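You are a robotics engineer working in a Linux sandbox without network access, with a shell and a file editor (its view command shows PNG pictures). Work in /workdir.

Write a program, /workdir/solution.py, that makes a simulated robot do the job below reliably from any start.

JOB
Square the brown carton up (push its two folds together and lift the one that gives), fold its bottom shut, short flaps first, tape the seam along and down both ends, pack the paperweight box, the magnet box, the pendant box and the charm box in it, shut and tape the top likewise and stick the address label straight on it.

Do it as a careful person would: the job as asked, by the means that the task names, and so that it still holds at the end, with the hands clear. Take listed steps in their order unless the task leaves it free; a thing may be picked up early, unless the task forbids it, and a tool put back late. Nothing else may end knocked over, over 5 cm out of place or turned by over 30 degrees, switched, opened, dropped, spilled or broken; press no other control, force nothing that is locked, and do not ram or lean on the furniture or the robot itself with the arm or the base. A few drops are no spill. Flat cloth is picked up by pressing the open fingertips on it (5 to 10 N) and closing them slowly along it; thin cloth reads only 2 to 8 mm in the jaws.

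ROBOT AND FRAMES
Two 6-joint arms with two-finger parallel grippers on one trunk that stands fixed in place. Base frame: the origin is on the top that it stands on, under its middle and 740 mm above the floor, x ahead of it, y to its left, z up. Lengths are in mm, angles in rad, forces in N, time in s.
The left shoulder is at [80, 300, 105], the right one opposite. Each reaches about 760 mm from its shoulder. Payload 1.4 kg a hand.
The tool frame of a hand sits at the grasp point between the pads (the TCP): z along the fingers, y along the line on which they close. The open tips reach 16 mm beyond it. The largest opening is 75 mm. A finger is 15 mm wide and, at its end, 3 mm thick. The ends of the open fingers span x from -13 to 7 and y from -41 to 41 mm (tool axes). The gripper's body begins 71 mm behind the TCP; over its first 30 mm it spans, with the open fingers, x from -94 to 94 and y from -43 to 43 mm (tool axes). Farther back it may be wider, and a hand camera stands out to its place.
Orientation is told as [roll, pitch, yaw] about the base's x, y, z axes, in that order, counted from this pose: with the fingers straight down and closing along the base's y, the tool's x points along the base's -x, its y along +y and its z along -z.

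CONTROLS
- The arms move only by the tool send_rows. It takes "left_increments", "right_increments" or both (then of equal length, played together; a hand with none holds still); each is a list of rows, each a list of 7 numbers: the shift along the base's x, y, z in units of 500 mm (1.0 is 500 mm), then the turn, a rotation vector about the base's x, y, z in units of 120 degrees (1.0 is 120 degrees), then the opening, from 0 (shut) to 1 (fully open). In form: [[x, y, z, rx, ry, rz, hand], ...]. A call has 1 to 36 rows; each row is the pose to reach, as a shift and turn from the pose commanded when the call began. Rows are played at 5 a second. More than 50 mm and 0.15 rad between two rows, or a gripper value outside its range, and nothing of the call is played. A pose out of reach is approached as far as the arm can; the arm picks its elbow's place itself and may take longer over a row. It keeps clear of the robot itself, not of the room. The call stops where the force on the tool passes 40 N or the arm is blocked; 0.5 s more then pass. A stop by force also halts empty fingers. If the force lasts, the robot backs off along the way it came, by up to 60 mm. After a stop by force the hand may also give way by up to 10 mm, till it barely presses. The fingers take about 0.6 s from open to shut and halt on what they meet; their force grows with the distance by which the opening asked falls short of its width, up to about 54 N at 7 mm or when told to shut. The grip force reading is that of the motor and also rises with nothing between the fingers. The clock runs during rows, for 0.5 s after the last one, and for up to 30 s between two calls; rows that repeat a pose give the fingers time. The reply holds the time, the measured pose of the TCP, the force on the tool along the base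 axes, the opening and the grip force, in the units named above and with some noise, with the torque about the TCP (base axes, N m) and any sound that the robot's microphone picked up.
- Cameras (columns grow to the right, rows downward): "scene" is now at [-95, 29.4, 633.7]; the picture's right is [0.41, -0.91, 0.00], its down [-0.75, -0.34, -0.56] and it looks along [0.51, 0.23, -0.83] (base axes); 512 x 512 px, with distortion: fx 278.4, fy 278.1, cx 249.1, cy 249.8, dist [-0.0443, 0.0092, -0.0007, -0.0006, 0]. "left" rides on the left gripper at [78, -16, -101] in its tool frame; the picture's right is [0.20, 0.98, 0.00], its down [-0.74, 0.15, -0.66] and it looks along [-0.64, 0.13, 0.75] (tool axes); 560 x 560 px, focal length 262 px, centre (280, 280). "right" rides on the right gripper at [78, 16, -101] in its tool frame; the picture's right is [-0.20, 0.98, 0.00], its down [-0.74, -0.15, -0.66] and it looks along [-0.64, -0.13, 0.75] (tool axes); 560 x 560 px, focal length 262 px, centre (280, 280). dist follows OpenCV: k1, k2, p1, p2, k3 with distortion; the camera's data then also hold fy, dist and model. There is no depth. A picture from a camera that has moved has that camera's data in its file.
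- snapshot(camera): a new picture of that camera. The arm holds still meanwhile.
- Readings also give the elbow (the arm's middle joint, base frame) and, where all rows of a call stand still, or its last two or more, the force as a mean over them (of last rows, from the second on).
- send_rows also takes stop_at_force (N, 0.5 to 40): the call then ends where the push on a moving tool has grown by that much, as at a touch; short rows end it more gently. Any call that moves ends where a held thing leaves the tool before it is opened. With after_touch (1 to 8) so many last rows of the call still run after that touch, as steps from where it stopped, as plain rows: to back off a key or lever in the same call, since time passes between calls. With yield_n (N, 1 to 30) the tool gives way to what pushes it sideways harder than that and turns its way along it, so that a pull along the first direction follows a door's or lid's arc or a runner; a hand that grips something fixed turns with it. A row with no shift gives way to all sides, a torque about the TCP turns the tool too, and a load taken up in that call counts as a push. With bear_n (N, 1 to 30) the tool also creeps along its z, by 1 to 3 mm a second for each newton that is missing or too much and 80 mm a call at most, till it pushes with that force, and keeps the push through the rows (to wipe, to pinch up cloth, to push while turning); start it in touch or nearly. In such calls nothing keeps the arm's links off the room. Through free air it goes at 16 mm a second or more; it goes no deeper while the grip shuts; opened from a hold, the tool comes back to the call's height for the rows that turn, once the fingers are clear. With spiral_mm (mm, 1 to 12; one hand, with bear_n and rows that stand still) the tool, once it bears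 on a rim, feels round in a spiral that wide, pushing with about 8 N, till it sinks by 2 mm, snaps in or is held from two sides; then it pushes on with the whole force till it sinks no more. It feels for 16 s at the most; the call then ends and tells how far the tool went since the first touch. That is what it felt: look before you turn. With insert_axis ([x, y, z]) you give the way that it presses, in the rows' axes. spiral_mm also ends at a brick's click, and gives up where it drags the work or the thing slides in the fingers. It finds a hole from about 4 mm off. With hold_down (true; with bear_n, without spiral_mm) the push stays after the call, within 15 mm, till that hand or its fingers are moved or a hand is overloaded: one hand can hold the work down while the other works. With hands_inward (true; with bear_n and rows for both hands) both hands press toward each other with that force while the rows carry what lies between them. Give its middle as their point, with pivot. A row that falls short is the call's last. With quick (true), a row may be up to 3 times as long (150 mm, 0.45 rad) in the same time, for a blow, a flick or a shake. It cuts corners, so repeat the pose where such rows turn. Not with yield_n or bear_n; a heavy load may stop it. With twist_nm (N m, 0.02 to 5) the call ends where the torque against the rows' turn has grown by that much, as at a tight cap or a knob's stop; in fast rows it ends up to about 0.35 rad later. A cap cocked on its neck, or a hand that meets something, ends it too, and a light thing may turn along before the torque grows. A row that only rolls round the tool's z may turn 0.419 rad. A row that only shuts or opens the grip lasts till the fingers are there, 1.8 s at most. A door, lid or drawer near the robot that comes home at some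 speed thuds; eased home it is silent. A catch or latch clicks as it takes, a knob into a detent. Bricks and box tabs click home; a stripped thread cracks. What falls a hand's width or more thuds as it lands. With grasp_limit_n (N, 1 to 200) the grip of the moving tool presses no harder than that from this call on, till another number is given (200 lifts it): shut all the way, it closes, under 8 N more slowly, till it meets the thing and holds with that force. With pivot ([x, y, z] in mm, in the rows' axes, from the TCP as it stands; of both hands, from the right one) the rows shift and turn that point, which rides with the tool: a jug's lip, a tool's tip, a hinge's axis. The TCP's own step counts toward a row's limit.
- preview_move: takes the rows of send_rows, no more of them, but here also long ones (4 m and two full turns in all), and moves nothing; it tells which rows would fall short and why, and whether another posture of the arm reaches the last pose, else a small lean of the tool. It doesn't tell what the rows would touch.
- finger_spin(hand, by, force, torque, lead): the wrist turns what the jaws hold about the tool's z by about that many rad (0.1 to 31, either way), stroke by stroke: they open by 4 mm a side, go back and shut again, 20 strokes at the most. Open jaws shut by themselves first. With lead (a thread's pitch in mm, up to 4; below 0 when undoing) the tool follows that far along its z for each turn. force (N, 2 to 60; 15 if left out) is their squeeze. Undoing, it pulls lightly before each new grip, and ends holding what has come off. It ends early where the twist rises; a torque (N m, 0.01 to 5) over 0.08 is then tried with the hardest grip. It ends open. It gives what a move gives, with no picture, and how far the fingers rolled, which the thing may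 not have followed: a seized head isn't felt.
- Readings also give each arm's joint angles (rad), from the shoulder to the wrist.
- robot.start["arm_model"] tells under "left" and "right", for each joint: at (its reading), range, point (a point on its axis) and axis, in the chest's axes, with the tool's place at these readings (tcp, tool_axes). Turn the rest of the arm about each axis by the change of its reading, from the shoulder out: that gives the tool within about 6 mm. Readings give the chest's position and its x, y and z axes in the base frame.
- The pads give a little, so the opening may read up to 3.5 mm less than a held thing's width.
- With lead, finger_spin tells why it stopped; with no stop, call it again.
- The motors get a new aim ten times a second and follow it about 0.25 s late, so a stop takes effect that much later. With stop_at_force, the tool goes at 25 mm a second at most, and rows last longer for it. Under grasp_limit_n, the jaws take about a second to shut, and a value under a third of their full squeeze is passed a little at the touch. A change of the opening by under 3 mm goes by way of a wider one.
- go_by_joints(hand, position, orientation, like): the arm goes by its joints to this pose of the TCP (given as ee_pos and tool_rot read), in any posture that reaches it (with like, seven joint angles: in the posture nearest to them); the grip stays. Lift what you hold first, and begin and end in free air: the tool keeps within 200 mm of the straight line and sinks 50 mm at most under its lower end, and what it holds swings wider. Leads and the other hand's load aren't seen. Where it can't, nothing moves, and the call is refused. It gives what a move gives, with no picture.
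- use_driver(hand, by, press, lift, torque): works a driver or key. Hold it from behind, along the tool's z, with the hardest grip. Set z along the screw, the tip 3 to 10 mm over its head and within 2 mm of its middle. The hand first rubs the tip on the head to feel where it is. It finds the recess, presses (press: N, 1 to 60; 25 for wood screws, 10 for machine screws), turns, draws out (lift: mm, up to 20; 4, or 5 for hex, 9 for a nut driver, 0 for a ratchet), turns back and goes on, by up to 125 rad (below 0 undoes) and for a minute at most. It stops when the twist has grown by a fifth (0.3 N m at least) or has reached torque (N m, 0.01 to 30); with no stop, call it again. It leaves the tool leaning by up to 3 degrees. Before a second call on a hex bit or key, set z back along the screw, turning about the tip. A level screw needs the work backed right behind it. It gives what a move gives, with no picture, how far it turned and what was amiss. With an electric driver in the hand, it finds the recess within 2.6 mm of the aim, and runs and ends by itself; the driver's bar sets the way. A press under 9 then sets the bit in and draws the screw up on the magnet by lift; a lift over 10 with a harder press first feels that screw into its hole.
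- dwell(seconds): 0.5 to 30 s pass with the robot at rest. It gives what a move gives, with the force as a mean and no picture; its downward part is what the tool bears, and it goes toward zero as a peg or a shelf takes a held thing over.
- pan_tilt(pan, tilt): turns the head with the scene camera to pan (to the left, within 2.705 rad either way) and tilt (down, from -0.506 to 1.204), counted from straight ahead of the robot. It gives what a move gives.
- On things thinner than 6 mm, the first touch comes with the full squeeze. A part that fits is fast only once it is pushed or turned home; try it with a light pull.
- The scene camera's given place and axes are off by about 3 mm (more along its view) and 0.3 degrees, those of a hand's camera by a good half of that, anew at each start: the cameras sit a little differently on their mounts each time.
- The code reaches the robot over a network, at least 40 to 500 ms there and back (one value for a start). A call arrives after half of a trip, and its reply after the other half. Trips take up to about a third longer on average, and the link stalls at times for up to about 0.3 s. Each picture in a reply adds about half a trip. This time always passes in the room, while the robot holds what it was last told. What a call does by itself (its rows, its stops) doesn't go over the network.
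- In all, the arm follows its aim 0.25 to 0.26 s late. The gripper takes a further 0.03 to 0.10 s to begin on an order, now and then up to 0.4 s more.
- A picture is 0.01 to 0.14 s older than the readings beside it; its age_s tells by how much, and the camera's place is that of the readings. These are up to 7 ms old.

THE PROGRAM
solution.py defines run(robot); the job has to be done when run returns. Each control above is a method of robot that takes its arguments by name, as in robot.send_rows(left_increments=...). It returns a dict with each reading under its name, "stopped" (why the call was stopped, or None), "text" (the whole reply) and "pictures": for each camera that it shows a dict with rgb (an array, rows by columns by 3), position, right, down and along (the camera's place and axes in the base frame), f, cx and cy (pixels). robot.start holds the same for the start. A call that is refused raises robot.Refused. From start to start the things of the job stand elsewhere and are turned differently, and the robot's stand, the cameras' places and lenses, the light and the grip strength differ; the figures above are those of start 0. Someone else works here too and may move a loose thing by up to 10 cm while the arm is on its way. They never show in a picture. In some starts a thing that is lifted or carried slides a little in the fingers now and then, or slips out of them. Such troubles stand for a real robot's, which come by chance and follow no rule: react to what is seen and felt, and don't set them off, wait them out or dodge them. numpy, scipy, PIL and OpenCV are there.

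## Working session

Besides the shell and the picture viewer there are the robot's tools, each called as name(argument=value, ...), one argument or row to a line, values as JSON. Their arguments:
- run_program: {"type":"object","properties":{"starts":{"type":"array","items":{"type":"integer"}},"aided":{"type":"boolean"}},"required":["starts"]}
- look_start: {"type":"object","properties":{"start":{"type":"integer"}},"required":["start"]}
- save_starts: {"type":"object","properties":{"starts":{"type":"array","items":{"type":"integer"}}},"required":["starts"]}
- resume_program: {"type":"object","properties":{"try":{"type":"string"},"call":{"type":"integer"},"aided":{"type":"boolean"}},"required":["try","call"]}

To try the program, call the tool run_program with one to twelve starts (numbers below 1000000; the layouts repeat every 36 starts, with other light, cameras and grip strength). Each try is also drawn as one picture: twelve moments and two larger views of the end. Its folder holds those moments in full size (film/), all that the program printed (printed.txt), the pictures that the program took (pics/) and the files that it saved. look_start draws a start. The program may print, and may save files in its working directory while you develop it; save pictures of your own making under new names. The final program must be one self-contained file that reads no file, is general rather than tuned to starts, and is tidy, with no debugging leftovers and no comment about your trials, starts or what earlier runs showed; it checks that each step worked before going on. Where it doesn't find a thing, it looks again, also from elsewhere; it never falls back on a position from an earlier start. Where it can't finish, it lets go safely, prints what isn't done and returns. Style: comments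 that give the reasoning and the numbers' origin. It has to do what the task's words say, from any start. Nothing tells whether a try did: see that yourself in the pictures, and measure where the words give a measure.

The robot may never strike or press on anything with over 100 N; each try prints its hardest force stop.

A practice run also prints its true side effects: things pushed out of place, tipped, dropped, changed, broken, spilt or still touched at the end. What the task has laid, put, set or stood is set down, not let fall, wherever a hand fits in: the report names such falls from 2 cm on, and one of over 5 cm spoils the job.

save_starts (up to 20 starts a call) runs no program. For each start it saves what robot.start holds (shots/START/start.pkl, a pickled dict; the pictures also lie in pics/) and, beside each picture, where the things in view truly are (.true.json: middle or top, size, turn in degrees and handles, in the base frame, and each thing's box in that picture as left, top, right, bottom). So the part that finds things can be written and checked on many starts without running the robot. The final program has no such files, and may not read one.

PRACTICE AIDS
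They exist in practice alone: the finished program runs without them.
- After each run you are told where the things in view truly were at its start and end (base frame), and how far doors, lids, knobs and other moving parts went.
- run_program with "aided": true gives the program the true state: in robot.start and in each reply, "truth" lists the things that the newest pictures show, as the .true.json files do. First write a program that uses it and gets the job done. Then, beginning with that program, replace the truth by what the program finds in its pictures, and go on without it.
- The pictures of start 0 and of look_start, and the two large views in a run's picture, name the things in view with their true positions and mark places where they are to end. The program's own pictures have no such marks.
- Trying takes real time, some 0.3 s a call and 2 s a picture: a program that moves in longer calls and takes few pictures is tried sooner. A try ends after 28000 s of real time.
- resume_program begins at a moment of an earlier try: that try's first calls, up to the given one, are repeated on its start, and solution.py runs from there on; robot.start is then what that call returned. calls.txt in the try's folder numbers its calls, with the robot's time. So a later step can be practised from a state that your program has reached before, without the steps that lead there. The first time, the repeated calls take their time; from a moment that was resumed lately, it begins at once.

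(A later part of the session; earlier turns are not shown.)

```bash
cd /workdir && cat src/a_core.py
```

```text
import numpy as np
import cv2
from scipy import ndimage, optimize
from scipy.spatial.transform import Rotation

# ---------------------------------------------------------------- geometry (mm, rad, N)

HANDS = ('left', 'right')
SIDE = {'left': 1, 'right': -1}
X, Y, UP = np.eye(3)
LEVEL = np.array([1., 1., 0.])
DEG = np.pi / 180
POINTING_DOWN = np.diag([-1., 1., -1.])     # the tool's axes at roll = pitch = yaw = 0


class Trouble(Exception):
    """A step didn't work."""


def check(condition, what):
    if not condition:
        raise Trouble(what)


def vec(*a):
    return np.array(a, float)


def norm(v):
    return float(np.linalg.norm(v))


def unit(v):
    return np.asarray(v, float) / norm(v)


def heading(a):
    return vec(np.cos(a), np.sin(a), 0)


def angle_of(v):
    return float(np.arctan2(v[1], v[0]))


def wrap(a, period=2 * np.pi):
    return (a + period / 2) % period - period / 2


def turn(v):
    """Rotation matrix of a rotation vector."""
    return cv2.Rodrigues(np.asarray(v, float))[0]


def turn_of(R):
    return Rotation.from_matrix(R).as_rotvec()


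def frame(z, x):
    """Axes with this z, and with x as near to the given one as can be."""
    z = unit(z)
    x = unit(x - z * (z @ x))
    return np.column_stack([x, np.cross(z, x), z])


def down(yaw, lean=0., toward=None):
    """Fingers down and closing across yaw, the tips leaning out toward a heading (yaw unless given)."""
    toward = yaw if toward is None else toward
    return turn(-lean * heading(toward + np.pi / 2)) @ turn(yaw * UP) @ POINTING_DOWN


# ---------------------------------------------------------------- the arms

# Link lengths and joint ranges are those of robot.start["arm_model"], with both arms in one sign convention.
NOMINAL_BASE = {'left': vec(60, 300, 105), 'right': vec(60, -300, 105)}
BASE = dict(NOMINAL_BASE)
UPPER_ARM, FOREARM, FOREARM_BEND, WRIST = 264., 252.2, 0.2402, 74.
TCP_FROM_WRIST = vec(44, 0, 166.2)
LOW = vec(-2.583, -1.536, 0.035, -1.536, -1.536, -2.059)
HIGH = vec(2.583, 2.059, 3.054, 1.536, 1.536, 2.059)
STIFFNESS = vec(80, 80, 80, 10, 10, 10) * 1000      # N mm per rad: joint lag against the torque read
TIP = vec(0, 0, 16)                                 # the fingertips in the tool frame


def chain(hand, q):
    """TCP, tool axes, and a point on and the axis of each joint."""
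    A = turn(q[0] * UP)
    shoulder = BASE[hand] + 20 * A[:, 0]
    elbow = shoulder + A @ turn(q[1] * Y) @ UP * UPPER_ARM
    pitch = elbow + A @ turn((q[1] + q[2] - FOREARM_BEND) * Y) @ UP * FOREARM
    H = A @ turn((q[1] + q[2] + q[3]) * Y)
    wrist = pitch + WRIST * H[:, 2]
    R = H @ turn(q[4] * X) @ turn(q[5] * UP)
    points = np.array([BASE[hand], shoulder, elbow, pitch, wrist, wrist])
    axes = np.array([UP, A[:, 1], A[:, 1], A[:, 1], H[:, 0], R[:, 2]])
    return wrist + R @ TCP_FROM_WRIST, R, points, axes


def joints_for(hand, p, R):
    """The joint angles for a pose, and how far they are from the ends of their ranges (below 0: out of reach)."""
    d = p - R @ TCP_FROM_WRIST - BASE[hand]
    yaw = angle_of(d)
    M = turn(-yaw * UP) @ R
    pitch = (np.arctan2(M[0, 2], M[2, 2]) + np.pi / 4) % (2 * np.pi) - np.pi / 4
    out, up = np.hypot(d[0], d[1]) - 20 - WRIST * np.sin(pitch), d[2] - WRIST * np.cos(pitch)
    span = np.hypot(out, up)
    bend = np.arccos(np.clip((span ** 2 - UPPER_ARM ** 2 - FOREARM ** 2) / (2 * UPPER_ARM * FOREARM), -1, 1))
    shoulder = np.arctan2(out, up) - np.arctan2(FOREARM * np.sin(bend), UPPER_ARM + FOREARM * np.cos(bend))
    elbow = bend + FOREARM_BEND
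    q = vec(yaw, shoulder, elbow, pitch - shoulder - elbow, np.arcsin(np.clip(-M[1, 2], -1, 1)),
            np.arctan2(M[1, 0], M[1, 1]))
    return q, min((q - LOW).min(), (HIGH - q).min(), (UPPER_ARM + FOREARM - span) / 100)


def reach(hand, aim):
    """joints_for an aim. High up or far out, the wrist can't bend enough for the fingers to point down: they then
    lean outward about the aim's point, till the wrist has 0.1 rad to spare."""
    R = aim.R
    for _ in range(30):
        q, margin = joints_for(hand, aim.p - R @ aim.at, R)
        over = q[3] - (HIGH[3] - .1)
        if over < .001:
            break
        R = turn(-min(.4 * over, .06) * heading(q[0] + np.pi / 2)) @ R
    return q, margin


def torques(hand, q, force, at):
    """Joint torques with which the arm pushes with force at a point of the tool."""
    p, R, points, axes = chain(hand, q)
    return np.cross(axes, p + R @ at - points) @ force


def bearing(hand, p):
    return angle_of(p - BASE[hand])


class Aim:
    """Where a point of the tool (the fingertips unless given) is to be, the tool's axes, the opening in mm (None:
    as it is) and the force with which that point is to push there."""

    def __init__(self, p, R, gap=None, push=(0, 0, 0), at=TIP):
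        self.p, self.R, self.gap, self.push, self.at = np.array(p, float), R, gap, np.array(push, float), at

    def but(self, shift=0., **changes):
        a = Aim(self.p + shift, self.R, self.gap, self.push, self.at)
        a.__dict__.update(changes)
        return a

    def back(self, by):
        """The same, drawn back along the fingers and not pushing."""
        return self.but(-by * self.R[:, 2], push=np.zeros(3))


# Balls (x, y, z, radius) that cover a finger and the rest of the hand, in the tool frame, and the camera's mast.
# The sizes are those of the robot's own parts as its cameras show them.
FINGER_BALLS = np.array([(-2, 2, 7, 9), (-8, 3, -12, 15), (-18, 4, -38, 24), (-55, 2, -47, 19), (-80, 2, -54, 13)], float)
HAND_BALLS = np.array([(x, y, -77, 24) for x in (-10, -44, -77) for y in (-25, 25)]
                      + [(-44, 0, -120, 34), (-44, 0, -166, 36), (25, 0, -118, 12), (52, 0, -113, 17)], float)
CAMERA_BALL = {'left': vec(86, -17, -111, 22), 'right': vec(86, 17, -111, 22)}
MAST_BALLS = np.array([(0, 0, 30, 52), (0, 0, 90, 48), (-130, 0, 640, 90)]
                      + [(-160 * t, 0, 130 + 490 * t, 24) for t in np.linspace(0, 1, 14)])
ARM_BALLS = 16      # the last balls of Arms.balls: from the wrist's motor back to the foot


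def gaps_between(A, B):
    return np.linalg.norm(A[:, None, :3] - B[None, :, :3], axis=2) - A[:, None, 3] - B[None, :, 3]


class Block:
    """An upright box to keep clear of: its middle on the table, heading, length, width and height."""

    def __init__(self, middle, yaw, *size):
        self.middle, self.R, self.half = vec(*middle[:2], size[2] / 2), turn(yaw * UP), vec(*size) / 2

    @staticmethod
    def around(parts, yaw):
        points = np.vstack(parts) @ turn(yaw * UP)
        low, high = points.min(0), points.max(0)
        return Block(turn(yaw * UP) @ (low + high) / 2, yaw, *(high - low)[:2], high[2])

    def floor(self):
        """Points all over its footprint, as balls without a radius."""
        steps = np.linspace(-1, 1, 13)
        return np.c_[(self.middle + vec(*[(x, y, -1) for x in steps for y in steps]) * self.half @ self.R.T), np.zeros(169)]

    def gaps(self, balls):
        d = np.abs((balls[:, :3] - self.middle) @ self.R) - self.half
        return np.linalg.norm(np.maximum(d, 0), axis=1) + np.minimum(d.max(1), 0) - balls[:, 3]


class Arms:
    """Moves both arms. The joints are springs of known stiffness, so a force is had by commanding the joints
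    beyond the pose by torque / stiffness, and a surface is felt by how far the tool stays behind. All angles kept
    here are true ones: the reading plus that joint's offset."""

    def __init__(self, robot):
        self.robot, self.reply = robot, robot.start
        BASE.update(NOMINAL_BASE)
        self.offset = {h: np.zeros(6) for h in HANDS}
        self.shift = {h: np.zeros(3) for h in HANDS}
        self.sent = {h: self.joints(h) for h in HANDS}
        self.aim = {h: Aim(self.point(h), self.axes(h), 75.) for h in HANDS}
        self.load = dict.fromkeys(HANDS)            # weight of a held tool and where in the tool frame it acts
        self.held = dict.fromkeys(HANDS, np.zeros((0, 4)))      # balls that cover what the hand holds
        self.blocks = {}
        self.sounds = []

    def call(self, name, **arguments):
        self.reply = getattr(self.robot, name)(**arguments)
        for line in self.reply['text'].split('\n'):
            if line.startswith('heard:'):
                self.sounds += line[6:].replace(',', ' ').split()
        return self.reply

    def heard(self):
        """The sounds since this was last asked."""
        sounds, self.sounds = self.sounds, []
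        return sounds

    def joints(self, hand):
        R = Rotation.from_euler('xyz', self.reply[hand + '_tool_rot']).as_matrix() @ POINTING_DOWN
        return joints_for(hand, self.reply[hand + '_ee_pos'] + self.shift[hand], R)[0] + self.offset[hand]

    def axes(self, hand):
        return chain(hand, self.joints(hand))[1]

    def point(self, hand, at=TIP):
        p, R = chain(hand, self.joints(hand))[:2]
        return p + R @ at

    def gap(self, hand):
        return self.reply[hand + '_gripper_width']

    def force(self, hand):
        return np.array(self.reply[hand + '_ft_force'])

    def set_offset(self, hand, offset, shift):
        self.shift[hand], BASE[hand] = shift, NOMINAL_BASE[hand] + shift
        self.sent[hand] = self.sent[hand] + offset - self.offset[hand]
        self.offset[hand] = offset
        self.aim[hand] = Aim(*chain(hand, self.sent[hand])[:2], self.aim[hand].gap, at=0 * X)

    def command(self, hand, aim):
        q, margin = reach(hand, aim)
        if margin < -0.1:
            raise Trouble(f'the {hand} hand cannot reach {aim.p.round()} {q.round(2)}')
        torque = torques(hand, q, aim.push, aim.at)
        if self.load[hand]:
            torque = torque + torques(hand, q, self.load[hand][0] * UP, self.load[hand][1])
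        return np.clip(q + torque / STIFFNESS, LOW + .02 + self.offset[hand], HIGH - .02 + self.offset[hand])

    def between(self, hand, start, q0, end, t, by_joints):
        if by_joints:
            return q0 + t * (self.command(hand, end) - q0)
        p0 = start.p + start.R @ (end.at - start.at)
        R = turn(t * turn_of(end.R @ start.R.T)) @ start.R
        aim = Aim(p0 + t * (end.p - p0), R, None, start.push + t * (end.push - start.push), end.at)
        return self.command(hand, aim) + (1 - t) * (q0 - self.command(hand, start))     # a change of load fades in

    def move(self, left=None, right=None, speed=150., spin=.65, by_joints=False, rest=0):
        """Takes each hand through an aim or a list of aims; the two lists are kept in step. Speeds are per
        second; rest is a number of rows for which the last pose is kept."""
        ways = {h: w if isinstance(w, list) else [w] for h, w in zip(HANDS, (left, right)) if w is not None}
        rows, last = {h: [] for h in ways}, dict(self.sent)
        for i in range(max(map(len, ways.values()))):
            ends = {h: w[min(i, len(w) - 1)] for h, w in ways.items()}
            ends = {h: a if a.gap is not None else a.but(gap=self.aim[h].gap) for h, a in ends.items()}
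            count = 1
            while True:
                part = {h: [self.between(h, self.aim[h], last[h], ends[h], (k + 1) / count, by_joints)
                            for k in range(count)] for h in ways}
                over = max(self.excess(h, [last[h]] + part[h], speed, spin) for h in ways)
                if over <= 1:
                    break
                if count > 150:
                    raise Trouble('the way to a pose passes a twist of the wrist')
                count = max(count + 1, int(np.ceil(count * over)))
            for h in ways:
                gaps = np.linspace(self.aim[h].gap, ends[h].gap, count + 1)[1:]
                rows[h] += zip(part[h], gaps)
                self.aim[h], last[h] = ends[h], part[h][-1]
        self.play({h: r + r[-1:] * rest for h, r in rows.items()})

    def follow(self, *stages, **options):
        """move, through stages that each hold an aim for every hand that takes part."""
        self.move(**{h: [stage[h] for stage in stages] for h in stages[0]}, **options)

    def settle(self, along=np.ones(3), speed=80, **aims):
        """Goes to the aims, then on by what friction and sag have left of the way. Returns those additions."""
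        self.move(**aims, speed=speed)
        extra = {h: along * np.clip(a.p - self.point(h, a.at), -20, 20) for h, a in aims.items()}
        self.move(**{h: a.but(extra[h]) for h, a in aims.items()}, speed=speed)
        return extra

    def as_read(self, hand, q):
        p, R = chain(hand, q - self.offset[hand])[:2]
        return p - self.shift[hand], R

    def excess(self, hand, qs, speed, spin):
        """The longest of these rows, in parts of what is allowed (five rows a second, 50 mm and 0.15 rad at most)."""
        poses = [self.as_read(hand, q) for q in qs]
        return max(max(norm(b[0] - a[0]) / min(speed / 5, 49), norm(turn_of(b[1] @ a[1].T)) / min(spin / 5, .148))
                   for a, b in zip(poses, poses[1:]))

    def play(self, rows):
        for first in range(0, len(next(iter(rows.values()))), 36):
            arguments = {}
            for h, r in rows.items():
                p0, R0 = self.as_read(h, self.sent[h])
                arguments[h + '_increments'] = [
                    [*((p - p0) / 500).tolist(), *(turn_of(R @ R0.T) / (120 * DEG)).tolist(), float(gap / 75)]
                    for (p, R), gap in ((self.as_read(h, q), gap) for q, gap in r[first:first + 36])]
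                self.sent[h] = r[first:first + 36][-1][0]
            reply = self.call('send_rows', **arguments)
            if reply['stopped'] or 'out of reach' in reply['text']:
                why = reply['stopped'] or next(s for s in reply['text'].split('\n') if 'out of reach' in s)
                for h in rows:
                    self.relax(h)
                raise Trouble(f'a move ended early ({why})')

    def relax(self, hand):
        """After a call that ended early, makes the commanded pose a known one again: where the hand is."""
        self.aim[hand] = Aim(self.point(hand), self.axes(hand), self.aim[hand].gap)
        self.sent[hand] = self.command(hand, self.aim[hand])
        p, R = self.as_read(hand, self.sent[hand])
        try:
            self.call('go_by_joints', hand=hand, position=p.tolist(),
                      orientation=Rotation.from_matrix(R @ POINTING_DOWN).as_euler('xyz').tolist())
        except self.robot.Refused:
            self.sent[hand] = self.joints(hand)

    def grip(self, hand, gap):
        self.move(**{hand: self.aim[hand].but(gap=gap)}, rest=3)

    def balls(self, hand, q, gap=None):
        """Balls that cover the arm and what it holds."""
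        p, R, (foot, shoulder, elbow, pitch, wrist, _), axes = chain(hand, q)
        finger = FINGER_BALLS + vec(0, (self.aim[hand].gap if gap is None else gap) / 2, 0, 0)
        tool = np.vstack([self.held[hand], finger, finger * vec(1, -1, 1, 1), HAND_BALLS, CAMERA_BALL[hand]])
        forearm = turn(FOREARM_BEND * axes[1]) @ (pitch - elbow) * np.cos(FOREARM_BEND)     # it is set off the elbow
        arm = [(*(wrist - 58 * axes[4]), 44), (*((pitch + wrist) / 2 - 40 * axes[4]), 38), (*pitch, 40)]
        arm += [(*(pitch - t * forearm), 34) for t in (.17, .34, .5, .67, .84)] + [(*(pitch - forearm), 46), (*elbow, 46)]
        arm += [(*(elbow + t * (shoulder - elbow)), 36) for t in (.2, .4, .6, .8, 1)] + [(*(foot - 55 * UP), 46)]
        return np.vstack([np.c_[p + tool[:, :3] @ R.T, tool[:, 3]], arm])

    def clearances(self, hand, q, fixed, gap=None, touching=()):
        """Gaps to the table, to what stands behind the robot, to fixed balls, to the arm itself, to the space over
        the arm's foot (where a pose no longer fixes the posture) and to each block."""
        B = self.balls(hand, q, gap)
        out = (chain(hand, q)[2][4] - BASE[hand]) @ heading(q[0])
        return vec((B[:-3, 2] - B[:-3, 3]).min(), (B[:, 0] - B[:, 3]).min() + 170, gaps_between(B, fixed).min(),
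                   gaps_between(B[:-ARM_BALLS], B[-7:]).min(), out - 130,
                   *(k.gaps(B[:-2]).min() for name, k in self.blocks.items() if name not in touching))

    def crowding(self, *stages, touching=(), alone=False):
        """How ill the arms fit into these stages: the sum of the squares by which each clearance, and the joints'
        margin at 200 mm per rad, falls short of 25 mm. A lean that the reach forces on a hand counts likewise.
        With alone, an arm that has no aim in a stage is taken to be out of the way."""
        total = 0
        for stage in stages:
            postures = {h: reach(h, aim) for h, aim in stage.items()}
            for h, (q, margin) in postures.items():
                other = HANDS[h == 'left']
                fixed = (np.vstack([MAST_BALLS, self.balls(other, postures[other][0], stage[other].gap)]) if other in stage
                         else MAST_BALLS if alone else self.fixed_balls(h))
                room = np.r_[200 * margin, 25 - 100 * norm(chain(h, q)[1] - stage[h].R),
                             self.clearances(h, q, fixed, stage[h].gap, touching)]
                total += (np.maximum(25 - room, 0) ** 2 + 10 * np.minimum(room, 0) ** 2).sum()
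        return total

    def fixed_balls(self, hand):
        other = HANDS[hand == 'left']
        return np.vstack([MAST_BALLS, self.balls(other, self.joints(other))])

    def route(self, hand, aim):
        """Joint angles through which the arm gets to an aim, 25 mm clear of everything (less only of what it is
        nearer to at the start or the end): straight, or else along two random trees grown from both ends."""
        start, end, fixed = self.sent[hand], self.command(hand, aim), self.fixed_balls(hand)
        gap = max(self.aim[hand].gap, aim.gap or 0)
        at_end = self.clearances(hand, end, fixed, gap)
        if at_end[2] < 3:
            raise Trouble(f'the {hand} hand has no room at {aim.p.round()}')
        need = np.minimum(25, np.minimum(self.clearances(hand, start, fixed, gap), at_end) - 2)
        lever = vec(500, 500, 400, 250, 200, 150)       # mm that a part of the hand moves per rad of each joint

        def free(a, b):
            steps = int(norm((b - a) * lever) / 20) + 2
            order = sorted(range(1, steps + 1), key=lambda k: -(k & -k))        # coarse ones first
            return all((self.clearances(hand, a + (b - a) * k / steps, fixed, gap) >= need).all() for k in order)

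        def nearest(ways, q):
            return ways[np.linalg.norm((np.array([way[-1] for way in ways]) - q) * lever, axis=1).argmin()]

        if free(start, end):
            return []
        chance, trees = np.random.default_rng(0), ([[start]], [[end]])      # each tree as the ways from its root
        for k in range(4000):
            own, other = trees[k % 2], trees[1 - k % 2]
            target = start + (end - start) * chance.random() + chance.normal(size=6) * (100 + k / 5) / lever
            way = nearest(own, target)
            step = np.clip(target, LOW + .12, HIGH - .12) - way[-1]
            node = way[-1] + step * min(1, 150 / norm(step * lever))
            if free(way[-1], node):
                own.append(way + [node])
                rest = nearest(other, node)
                if free(node, rest[-1]):
                    way, short = (own[-1] + rest[::-1])[::1 - 2 * (k % 2)], []
                    while len(way) > 1:         # corners are cut where that is free
                        way = way[next(i for i in range(len(way) - 1, 0, -1) if i == 1 or free(way[0], way[i])):]
                        short.append(way[0])
                    return short[:-1]
        raise Trouble(f'there is no free way for the {hand} hand to {aim.p.round()}')

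    def travel(self, **aims):
        """Takes the hands to these aims round whatever is in the way, one after the other."""
        order = list(aims)
        try:
            detour = self.route(order[0], aims[order[0]])
        except Trouble:
            order.reverse()
            detour = self.route(order[0], aims[order[0]])
        for h in order:
            detour = detour if h == order[0] else self.route(h, aims[h])
            self.move(**{h: [Aim(*chain(h, q)[:2], at=0 * X) for q in detour] + [aims[h]]},
                      by_joints=True, speed=230, spin=.73)
```

```bash
cd /workdir && cat src/b_sight.py src/c_things.py
```

```text
# ---------------------------------------------------------------- pictures

# A pixel's tint is log(red / green), log(blue / green), each less that of the table top in the same camera, which
# takes out the light and the camera's cast. A colour is a direction of tint in degrees, a tolerance, and the least
# and greatest strength; the least is about half that of the pure colour, so an outline falls where the edge is.
COLOURS = {'card': (-52, 20, .22, 9), 'wood': (-57, 25, .135, .31), 'floor': (-45, 40, .06, .16),
           'red': (-3, 17, .35, 9), 'roll': (-50, 24, .2, 9), 'paperweight box': (175, 35, .27, 9),
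           'magnet box': (-32, 12, .42, 9), 'pendant box': (-97, 22, .33, 9), 'charm box': (105, 35, .24, 9)}
GOODS = tuple(name for name in COLOURS if name.endswith('box'))
CIRCLE = np.array([heading(a) for a in np.arange(20) * np.pi / 10])


class Picture:
    """A picture with its camera's place; balls cover the robot as it stood."""

    def __init__(self, camera, data, balls):
        self.camera, self.balls = camera, balls
        self.log = np.log(cv2.GaussianBlur(data['rgb'].astype(np.float32), (0, 0), .6) + 4)
        self.given = np.array(data['position']), frame(data['along'], np.array(data['right']))
        self.position, self.axes = self.given
        self.focal, self.centre = vec(data['f'], data.get('fy', data['f'])), vec(data['cx'], data['cy'])
        self.distortion = np.array(data.get('dist', np.zeros(5)))
        self.table = np.zeros(3, np.float32)        # the table top's log colour

    def distorted(self, u):
        k1, k2, p1, p2, k3 = self.distortion
        x, y, r = u[..., :1], u[..., 1:], np.minimum((u * u).sum(-1, keepdims=True), 4)
        return u * (1 + r * (k1 + r * (k2 + r * k3)) + 2 * (p1 * y + p2 * x)) + r * vec(p2, p1)

    def pixels(self, points):
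        d = (points - self.position) @ self.axes
        return self.centre + self.focal * self.distorted(np.clip(d[..., :2] / np.maximum(d[..., 2:], 1e-3), -4, 4))

    def onto(self, pixels, z):
        """Where the rays of these pixels come down to the height z (far off if they don't)."""
        seen = u = ((pixels - self.centre) / self.focal).reshape(-1, 2)
        for _ in range(4):
            u = u + seen - self.distorted(u)
        rays = np.c_[u, np.ones(len(u))] @ self.axes.T
        return self.position + rays * (self.position[2] - z) / np.maximum(-rays[:, 2:], 1e-3)

    def sample(self, image, points):
        """The image's values at a grid of points; 0 where they are out of view."""
        u = (self.pixels(points) - .5).astype(np.float32)
        return cv2.remap(image.astype(np.float32), u[..., 0], u[..., 1], cv2.INTER_LINEAR)

    def mask(self, colour):
        """How far each pixel, from 0 to 1, is of a colour."""
        log = self.log - self.table
        red, blue, light = log[..., 0] - log[..., 1], log[..., 2] - log[..., 1], log[..., 1]
        strength = np.hypot(red, blue)
        if colour == 'table':
            return ((strength < .06) & (abs(light) < .4)).astype(np.float32)
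        if colour == 'dark':
            return ((strength < .25) & (light < -.5)).astype(np.float32)
        if colour == 'white':       # paper is lighter than the table by 0.25 and bluer by 0.04; its print is closed over
            white = (strength < .15) & (light + 2 * blue > .17)
            return cv2.morphologyEx(white.astype(np.float32), cv2.MORPH_CLOSE, np.ones((3, 3)))
        hue, tolerance, least, most = COLOURS[colour]
        right = (abs(wrap(np.arctan2(blue, red) - hue * DEG)) < tolerance * DEG) & (strength < most)
        mask = right * np.clip((strength / least - .75) * 2, 0, 1)
        return np.maximum(mask, holes(mask)) if colour in GOODS else mask       # the emblem is part of its box

    def cover(self, parts):
        """The pixels that these convex parts cover."""
        image = np.zeros(self.log.shape[:2], np.uint8)
        for part in parts:
            if ((part - self.position) @ self.axes[:, 2]).min() > 5:
                cv2.fillConvexPoly(image, cv2.convexHull(self.pixels(part).astype(np.int32)), 1)
        return image

    def robot(self):
        """The pixels that the robot may hide; what rides with the camera needs no margin."""
        away = np.linalg.norm(self.balls[:, :3] - self.position, axis=1)
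        return self.cover(b[:3] + (b[3] + 8 * (d > 180)) * CIRCLE @ frame(b[:3] - self.position, vec(.3, .5, .8)).T
                          for b, d in zip(self.balls, away) if d > b[3] + 20)


def holes(mask):
    return ndimage.binary_fill_holes(mask > .5) & (mask <= .5)


def grid(x0, x1, y0, y1, z, cell):
    """Points on a level plane, x by rows and y by columns."""
    x, y = np.meshgrid(np.arange(x0, x1, cell), np.arange(y0, y1, cell), indexing='ij')
    return np.dstack([x, y, 0 * x + z])


def slab(middle, yaw, length, width, z0, z1):
    """The corners of an upright box."""
    corners = np.array([(x * length / 2, y * width / 2, z) for x in (-1, 1) for y in (-1, 1) for z in (z0, z1)])
    return vec(*middle[:2], 0) + corners @ turn(yaw * UP).T


class View:
    """The surroundings of a shape in one picture, in cells of about cell mm, for comparing outlines."""

    def __init__(self, picture, mask, hidden, parts, cell):
        self.picture, points = picture, np.vstack(parts)
        per_mm = picture.focal[0] / norm(points.mean(0) - picture.position)
        u, margin = picture.pixels(points), (12 + 5 * cell) * per_mm
        self.corner = np.clip(u.min(0) - margin, 0, mask.shape[0] - 8).astype(int)
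        end = np.clip(u.max(0) + margin, self.corner + 8, mask.shape[0]).astype(int)
        self.size = np.maximum((end - self.corner) / max(cell * per_mm, 1), 4).astype(int)
        self.scale = self.size / (end - self.corner)
        window = np.s_[self.corner[1]:end[1], self.corner[0]:end[0]]
        self.mask, self.known = (cv2.resize(a[window].astype(np.float32), tuple(self.size), interpolation=cv2.INTER_AREA)
                                 for a in (mask, np.maximum(1 - hidden, mask)))

    def draw(self, parts):
        image = np.zeros(4 * self.size[::-1], np.uint8)         # four times as fine, for parts of a cell
        for part in parts:
            u = (self.picture.pixels(part) - self.corner) * self.scale * 4 - .5
            cv2.fillConvexPoly(image, cv2.convexHull((u * 16).astype(np.int32)), 255, shift=4)
        return cv2.resize(image, tuple(self.size), interpolation=cv2.INTER_AREA) / np.float32(255)

    def misfit(self, parts):
        return cv2.GaussianBlur(self.draw(parts) * self.known - self.mask, (0, 0), 1.1).ravel()

    def overlap(self, parts):
        """Cells that both the shape and the colour cover, and those that either does near the shape."""
        drawn = self.draw(parts)
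        near = cv2.dilate(drawn, np.ones((9, 9))) > 0
        return vec(np.minimum(drawn * self.known, self.mask).sum(), np.maximum(drawn * self.known, self.mask)[near].sum())


def fit(pictures, colour, shape, guess, steps, others=(), cells=(12, 5, 2), trust=0):
    """The numbers for which shape(numbers), a list of convex parts, best covers a colour, and the share of overlap.
    Each of steps moves the outline by about 1 mm. The robot and the other parts given may hide some of it; where
    they hide nearly all, the share tends to trust."""
    x, steps = np.array(guess, float), np.array(steps, float)
    layers = [(p, p.mask(colour) * (1 - p.cover(others)), p.robot() | p.cover(others)) for p in pictures]
    for cell in cells:
        for _ in range(10):
            views = [View(*layer, shape(x), cell) for layer in layers]

            def misfit(at):
                parts = shape(at)
                return np.concatenate([v.misfit(parts) for v in views])

            now = misfit(x)
            slopes = np.column_stack([misfit(x + d / 2) - misfit(x - d / 2) for d in np.diag(steps * cell)])
            change = np.clip(np.linalg.solve(slopes.T @ slopes + .15 * np.eye(len(x)), -slopes.T @ now), -2.5, 2.5)
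            x += change * steps * cell
            if abs(change).max() < .12:
                break
    both, either = sum(v.overlap(shape(x)) for v in views)
    return x, (both + 40 * trust) / (either + 10 + 30 * trust)


def search(pictures, z, layers, within):
    """The places and headings at which patterns, drawn round the origin, best match their colours at the height z.
    Layers holds for each colour its convex parts and those that cover them."""
    cell, half = 5, 48
    points, maps = grid(*within, z, cell), []
    for colour, _, _ in layers:
        masks = [(p, p.mask(colour)) for p in pictures]
        votes = sum(p.sample(2 * m - np.maximum(1 - p.robot(), m), points) for p, m in masks)
        maps.append(np.pad(np.clip(votes, -1, 1), half))
    yaws, scores = np.arange(60) * np.pi / 30, []
    for yaw in yaws:
        score = 0
        for votes, (_, parts, covers) in zip(maps, layers):
            pattern = np.zeros((2 * half + 1,) * 2, np.float32)
            for part, value in [(p, 1) for p in parts] + [(p, 0) for p in covers]:
                u = (part @ turn(yaw * UP).T)[:, 1::-1] / cell + half
                cv2.fillConvexPoly(pattern, cv2.convexHull(u.round().astype(np.int32)), value)
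            rim = cv2.dilate(pattern, np.ones((7, 7))) - pattern        # there the colour must end
            score = score + cv2.matchTemplate(votes, pattern - rim / 2, cv2.TM_CCORR) / pattern.sum()
        scores.append(score)
    scores, found = np.array(scores), []
    for _ in range(3):
        k, i, j = np.unravel_index(scores.argmax(), scores.shape)
        found.append(vec(*points[i, j, :2], yaws[k]))
        scores[:, max(i - 10, 0):i + 11, max(j - 10, 0):j + 11] = -9       # the next lies at least 50 mm away
    return found


# ---------------------------------------------------------------- the cameras, and the arms' true place

LANDMARK_HEIGHT = {**dict.fromkeys(GOODS, 48), 'hub': 54}


def landmarks(picture):
    """The pixels of the goods' emblems and of the tape roll's hub. Each is a hole in another colour, and so is
    wholly in view if it is found at all. Its middle is taken on its own level, not in the slanted picture."""
    found = {}
    for name, z in LANDMARK_HEIGHT.items():
        hue, tolerance, least, _ = COLOURS['roll' if name == 'hub' else name]
        log = picture.log - picture.table
        red, blue = log[..., 0] - log[..., 1], log[..., 2] - log[..., 1]
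        outer = (abs(wrap(np.arctan2(blue, red) - hue * DEG)) < tolerance * DEG) & (np.hypot(red, blue) > least)
        inner = picture.mask('red') > .5 if name == 'hub' else (np.hypot(red, blue) < .2) & (log[..., 1] > 0)
        labels, _ = ndimage.label(holes(outer))
        for k, window in enumerate(ndimage.find_objects(labels), 1):
            hole = labels[window] == k
            if hole.sum() < 12 or inner[window][hole].mean() < .4:
                continue
            points = picture.onto(np.argwhere(hole)[:, ::-1] + vec(window[1].start, window[0].start) + .5, z)
            depth = (points - picture.position) @ picture.axes[:, 2]
            area = depth ** 3 / picture.focal.prod() / (picture.position[2] - z)        # of each pixel, on that level
            middle = area @ points / area.sum()
            usual = 4400 if name == 'hub' else 650      # mm2: a disc 75 mm across; a star or a round figure
            if abs(np.log(area.sum() / usual)) < (.4 if name == 'hub' else 1.1) and middle[0] > 20 and depth.max() < 1200:
                found[name] = picture.pixels(middle)
    return found


class Eyes:
    """Takes pictures, and finds how far the cameras and the joints are from where they are read."""

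    def __init__(self, arms):
        self.arms, self.pan = arms, None
        self.error = {c: np.zeros(6) for c in ('scene', *HANDS)}        # shift and turn of each camera on its mount
        self.tables = {c: [] for c in self.error}
        self.mount = {}
        for h in HANDS:
            p, R = chain(h, arms.joints(h))[:2]
            position, axes = Picture(h, arms.reply['pictures'][h], None).given
            self.mount[h] = (position - p) @ R, R.T @ axes

    def turn_head(self, pan):
        if pan != self.pan:
            self.arms.call('pan_tilt', pan=float(pan), tilt=.95)        # that tilt looks at the middle of the table
            self.pan = pan

    def look(self, camera):
        data = self.arms.robot.snapshot(camera=camera)['pictures'][camera]
        picture = Picture(camera, data, np.vstack([self.arms.balls(h, self.arms.joints(h)) for h in HANDS]))
        if camera in HANDS:
            R = picture.axes @ self.mount[camera][1].T
            picture.joints = joints_for(camera, picture.position - R @ self.mount[camera][0] + self.arms.shift[camera], R)[0]
        self.place(picture)
        points = grid(-40, 380, -340, 340, 0, 6)        # the arms stand on the table, so it spans this much
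        seen = picture.sample(picture.log, points)[picture.sample(1 - picture.robot(), points) > .99]
        grey = seen[(np.hypot(*(seen[:, ::2] - seen[:, 1:2]).T) < .18) & (seen[:, 1] > 4.4)]
        if len(grey) > 250:
            self.tables[camera].append(np.median(grey, 0))
        picture.table = np.median(self.tables[camera] or self.tables['scene'], 0)
        return picture

    def place(self, picture, error=None, offset=None, shift=0.):
        """Sets a picture's camera where it truly was."""
        error = self.error[picture.camera] if error is None else error
        position, axes = picture.given
        if picture.camera in HANDS:
            offset = self.arms.offset[picture.camera] if offset is None else offset
            p, R = chain(picture.camera, picture.joints + offset)[:2]
            position, axes = p + shift + R @ self.mount[picture.camera][0], R @ self.mount[picture.camera][1]
        picture.position, picture.axes = position + axes @ error[:3], axes @ turn(error[3:])

    def look_round(self):
        pictures = []
        for pan in (-.75, .75, 0):
            self.turn_head(pan)
            pictures.append(self.look('scene'))
        return pictures

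    def viewpoints(self, hand, target, count, chance):
        """Poses, as unlike as chance makes them, in which a hand's camera sees a target beyond the fingertips."""
        arms, found = self.arms, []
        sight = frame(vec(-.35, 0, .94), X)             # in the tool frame: the upper half of the picture
        nearest = max(170, norm(target - BASE[hand]) - 480)
        fixed = arms.fixed_balls(hand)
        for _ in range(4000):
            toward = unit(chance.normal(size=3) - 1.2 * UP)
            aim = Aim(target - toward * chance.uniform(nearest, nearest + 170),
                      frame(toward, chance.normal(size=3)) @ sight.T, 75., at=self.mount[hand][0])
            q, margin = joints_for(hand, aim.p - aim.R @ aim.at, aim.R)
            if toward[2] < -.4 and margin > .12 and aim.p[2] < 480 and arms.clearances(hand, q, fixed, 75).min() > 30:
                found.append((q, aim))
                if len(found) == count:
                    break
        return found

    def tour(self, hand, targets):
        """Pictures of the targets from many postures of an arm, the nearer target twice as often."""
        arms, chance, pictures = self.arms, np.random.default_rng(1), []
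        near, far = sorted(targets, key=lambda t: norm(t - BASE[hand] * vec(1, .4, 1)))
        poses = self.viewpoints(hand, near, 9, chance) + self.viewpoints(hand, far, 5, chance)
        while poses:
            poses.sort(key=lambda pose: norm((pose[0] - arms.sent[hand]) * vec(3, 2, 2, 1, 1, 1)))
            try:
                arms.travel(**{hand: poses.pop(0)[1]})
            except Trouble:
                continue
            pictures.append(self.look(hand))
        return pictures

    def adjust(self, pictures, home):
        """Fits the landmarks' places, the cameras' errors, the joints' offsets and a shift of each arm's foot to
        the pictures; returns the median miss in pixels. Each unknown is counted in its usual size: 3 mm and 0.3
        degrees for the head's camera, half that for a hand's, 0.7 degrees for the big joints and 2 for the wrist's.
        At the home posture the readings are true to 3 mm along the table, which ties the shift to the offsets."""
        seen = [(p, landmarks(p)) for p in pictures]
        rough = {n: np.median([p.onto(f[n], z)[0] for p, f in seen if n in f], 0)
                 for n, z in LANDMARK_HEIGHT.items() if any(n in f for _, f in seen)}
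        seen = [(p, {n: u for n, u in f.items() if norm(p.onto(u, rough[n][2])[0] - rough[n]) < 130}) for p, f in seen]
        camera_size, joint_size = vec(3, 3, 3, .3 * DEG, .3 * DEG, .3 * DEG), vec(.7, .7, .7, 2, 2, 2) * DEG

        def unpack(x):
            errors = {'scene': (x[:6] * camera_size,)}
            for h, y in zip(HANDS, (x[6:21], x[21:36])):
                moved = chain(h, home[h] + y[6:12] * joint_size)[0] - chain(h, home[h])[0]
                errors[h] = y[:6] * camera_size * .6, y[6:12] * joint_size, (3 * y[12:] - moved) * vec(1, 1, 0) + y[14] * UP
            return errors, {n: p + d * vec(100, 100, 1) for (n, p), d in zip(rough.items(), x[36:].reshape(-1, 3))}

        def misses(x):
            errors, places = unpack(x)
            for p, _ in seen:
                self.place(p, *errors[p.camera])
            return np.concatenate([p.pixels(places[n]) - u for p, f in seen for n, u in f.items()])

        x = np.zeros(36 + 3 * len(rough))
        for trusted in (30, 6, 2):      # pixels; a greater miss, as of a thing moved meanwhile, counts ever less
            x = optimize.least_squares(lambda x: np.r_[trusted * np.arctan(misses(x) / trusted) / 1.2, x], x,
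                                       max_nfev=12, ftol=1e-3).x
        miss, errors = np.median(abs(misses(x))), unpack(x)[0]
        self.error = {c: e[0] for c, e in errors.items()}
        for h in HANDS:
            self.arms.set_offset(h, *errors[h][1:])
        return miss


# ---------------------------------------------------------------- the things

# Sizes are measured on the things. A pose is x, y and a heading, followed by whatever else of the thing can change.
LONG, SHORT, FLAP = 203., 143., 70.         # the carton from hinge to hinge, and a flap
BODY, CARD = 104., 4.                       # its height when shut, and the thickness of the card
FLAT, OPEN = 339., 241.                     # from fold to fold when flat; its height with the flaps of both ends open


def at(pose, x=0., y=0., z=0.):
    """A point given in the axes of a pose."""
    return vec(pose[0], pose[1], z) + x * heading(pose[2]) + y * heading(pose[2] + np.pi / 2)


def flat_shape(pose):
    """The flat carton, heading from the fold that stays down to the one that gives; its bottom flaps lie to the right."""
    return [slab(pose, pose[2], FLAT, OPEN, 0, 11)]


def tube_shape(pose):
    """The opened carton on its front wall, heading as when flat; then the angle to which the short walls have risen."""
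    x, z = (SHORT + CARD) * np.cos(pose[3]), (SHORT + CARD) * np.sin(pose[3])
    return [np.array([at(pose, s * (LONG + CARD) / 2 + t * x, y, t * z)
                      for s in (-1, 1) for t in (0, 1) for y in (-OPEN / 2, OPEN / 2)])]


def box_shape(pose, top):
    """The upright carton, heading along its seam; then how far the upper flaps are folded (the long ones on the left
    and the right, and the short ones), and how far it is out of square."""
    parts = [slab((0, 0), 0, 201, 141, 0, top)]         # as they look: the corners are rounded, the flaps cut back
    for s, long_angle in zip((1, -1), pose[3:5]):
        parts.append(np.array([(x, s * (70.5 - r * np.sin(long_angle)), top - 2 + r * np.cos(long_angle))
                               for x in (-96, 96) for r in (0, 73)]))
        parts.append(np.array([(s * (100.5 - r * np.sin(pose[5])), y, top - 5 + r * np.cos(pose[5]))
                               for y in (-67, 67) for r in (0, 75)]))
    return [at(pose) + part @ np.array([heading(pose[2]), heading(pose[2] + np.pi / 2 + pose[6]), UP]) for part in parts]


def good_shape(pose):
    return [slab(pose, pose[2], 54, 54, 8, 48)]


def board_shape(pose):
    return [slab(pose, pose[2], 200, 200, 0, 8)]


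# The tape gun lies on its side and heads toward its roller. Its red parts are the handle and the hub of the roll.
GUN_RED = [slab((-88, -18), 0, 130, 20, 17, 41), vec(37, 8.5, 54) + 37.5 * CIRCLE]
GUN_ROLL = np.vstack([vec(37, 8.5, z) + 54 * CIRCLE for z in (4, 54)])
GUN_GRIP, GUN_ROLLER, ROLLER_RADIUS = vec(-40, -18, 29), vec(141, -50, 29), 12.5


def gun_shape(pose, parts=GUN_RED):
    return [at(pose) + part @ turn(pose[2] * UP).T for part in parts]


def gun_bulk(pose):
    return gun_shape(pose, GUN_RED + [GUN_ROLL, slab((125, -35), 0, 58, 56, 2, 56)])


LABEL_LENGTH, LABEL_WIDTH, FEEDER_TOP = 114., 76., 75.


def label_shape(pose, z=FEEDER_TOP):
    """The label, heading toward the end that stands out over the feeder."""
    return [slab(pose, pose[2], LABEL_LENGTH, LABEL_WIDTH, z, z + .3)]


def feeder_shape(pose):
    return [slab(at(pose, -26), pose[2], 118, 120, 0, FEEDER_TOP)]


def label_bulk(pose):
    return label_shape(pose) + feeder_shape(pose)


class Kind:
    """How a thing is recognised: the colour and shape that are compared, the change of each of the pose's numbers
    that moves its outline by 1 mm, the turn after which it looks the same, and all that it fills."""

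    def __init__(self, colour, shape, steps, symmetry, bulk=None, least=.7, cells=(12, 5, 2)):
        self.colour, self.shape, self.steps, self.symmetry = colour, shape, (1, 1, *steps), symmetry
        self.bulk, self.least, self.cells = bulk or shape, least, cells


ON_FLAPS = BODY + FLAP
KINDS = {'flat': Kind('card', flat_shape, (.006,), np.pi, least=.8),
         'tube': Kind('card', tube_shape, (.006, .008), np.pi, least=.85),
         'upturned': Kind('card', lambda pose: box_shape(pose, ON_FLAPS), (.008, .02, .02, .02, .012), np.pi, least=.85),
         'upright': Kind('card', lambda pose: box_shape(pose, BODY), (.008, .02, .02, .02, .012), np.pi, least=.85),
         'gun': Kind('red', gun_shape, (.008,), 2 * np.pi, gun_bulk, least=.55),
         'label': Kind('white', label_shape, (.02,), 2 * np.pi, label_bulk, least=.55, cells=(8, 4, 2)),
         'board': Kind('wood', board_shape, (.008,), np.pi / 2, least=.55),
         **{name: Kind(name, good_shape, (.03,), np.pi / 2, least=.5, cells=(8, 4, 2)) for name in GOODS}}


def table_edges(pictures):
    """The table's front, right and left edge: where, going outward, grey gives way to the floor's beige."""
    points = grid(0, 800, -1000, 1000, 0, 5)
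    votes = np.clip(sum(p.sample((p.mask('table') - 2 * p.mask('floor')) * (1 - p.robot()), points) for p in pictures), -2, 1)
    front = 5 * np.cumsum(votes[:, 130:270].sum(1)).argmax()
    across = votes[:front // 5].sum(0)
    return front, -5 * np.cumsum(across[200::-1]).argmax(), 5 * np.cumsum(across[200:]).argmax()


def slot_side(pictures, pose):
    """1 if the flat carton heads as its pose says, -1 if the other way. The slots between the flaps of its upper
    layer are dark lines that lie 30 mm from the middle, toward the fold that stays down."""
    depth = np.zeros(2)
    for p in pictures:
        light, known = p.log[..., 1], (1 - p.robot())
        for k, side in enumerate((-30, 30)):
            for y in (-85, 85):
                points = np.array([[at(pose, side + dx, y + dy, 10) for dx in range(-16, 17)] for dy in range(-24, 25, 3)])
                if p.sample(known, points).min() > .99:
                    profile = p.sample(light, points).mean(0)
                    depth[k] = max(depth[k], min(profile[:6].mean(), profile[-6:].mean()) - profile.min())
    return 1 if depth[0] >= depth[1] else -1
```

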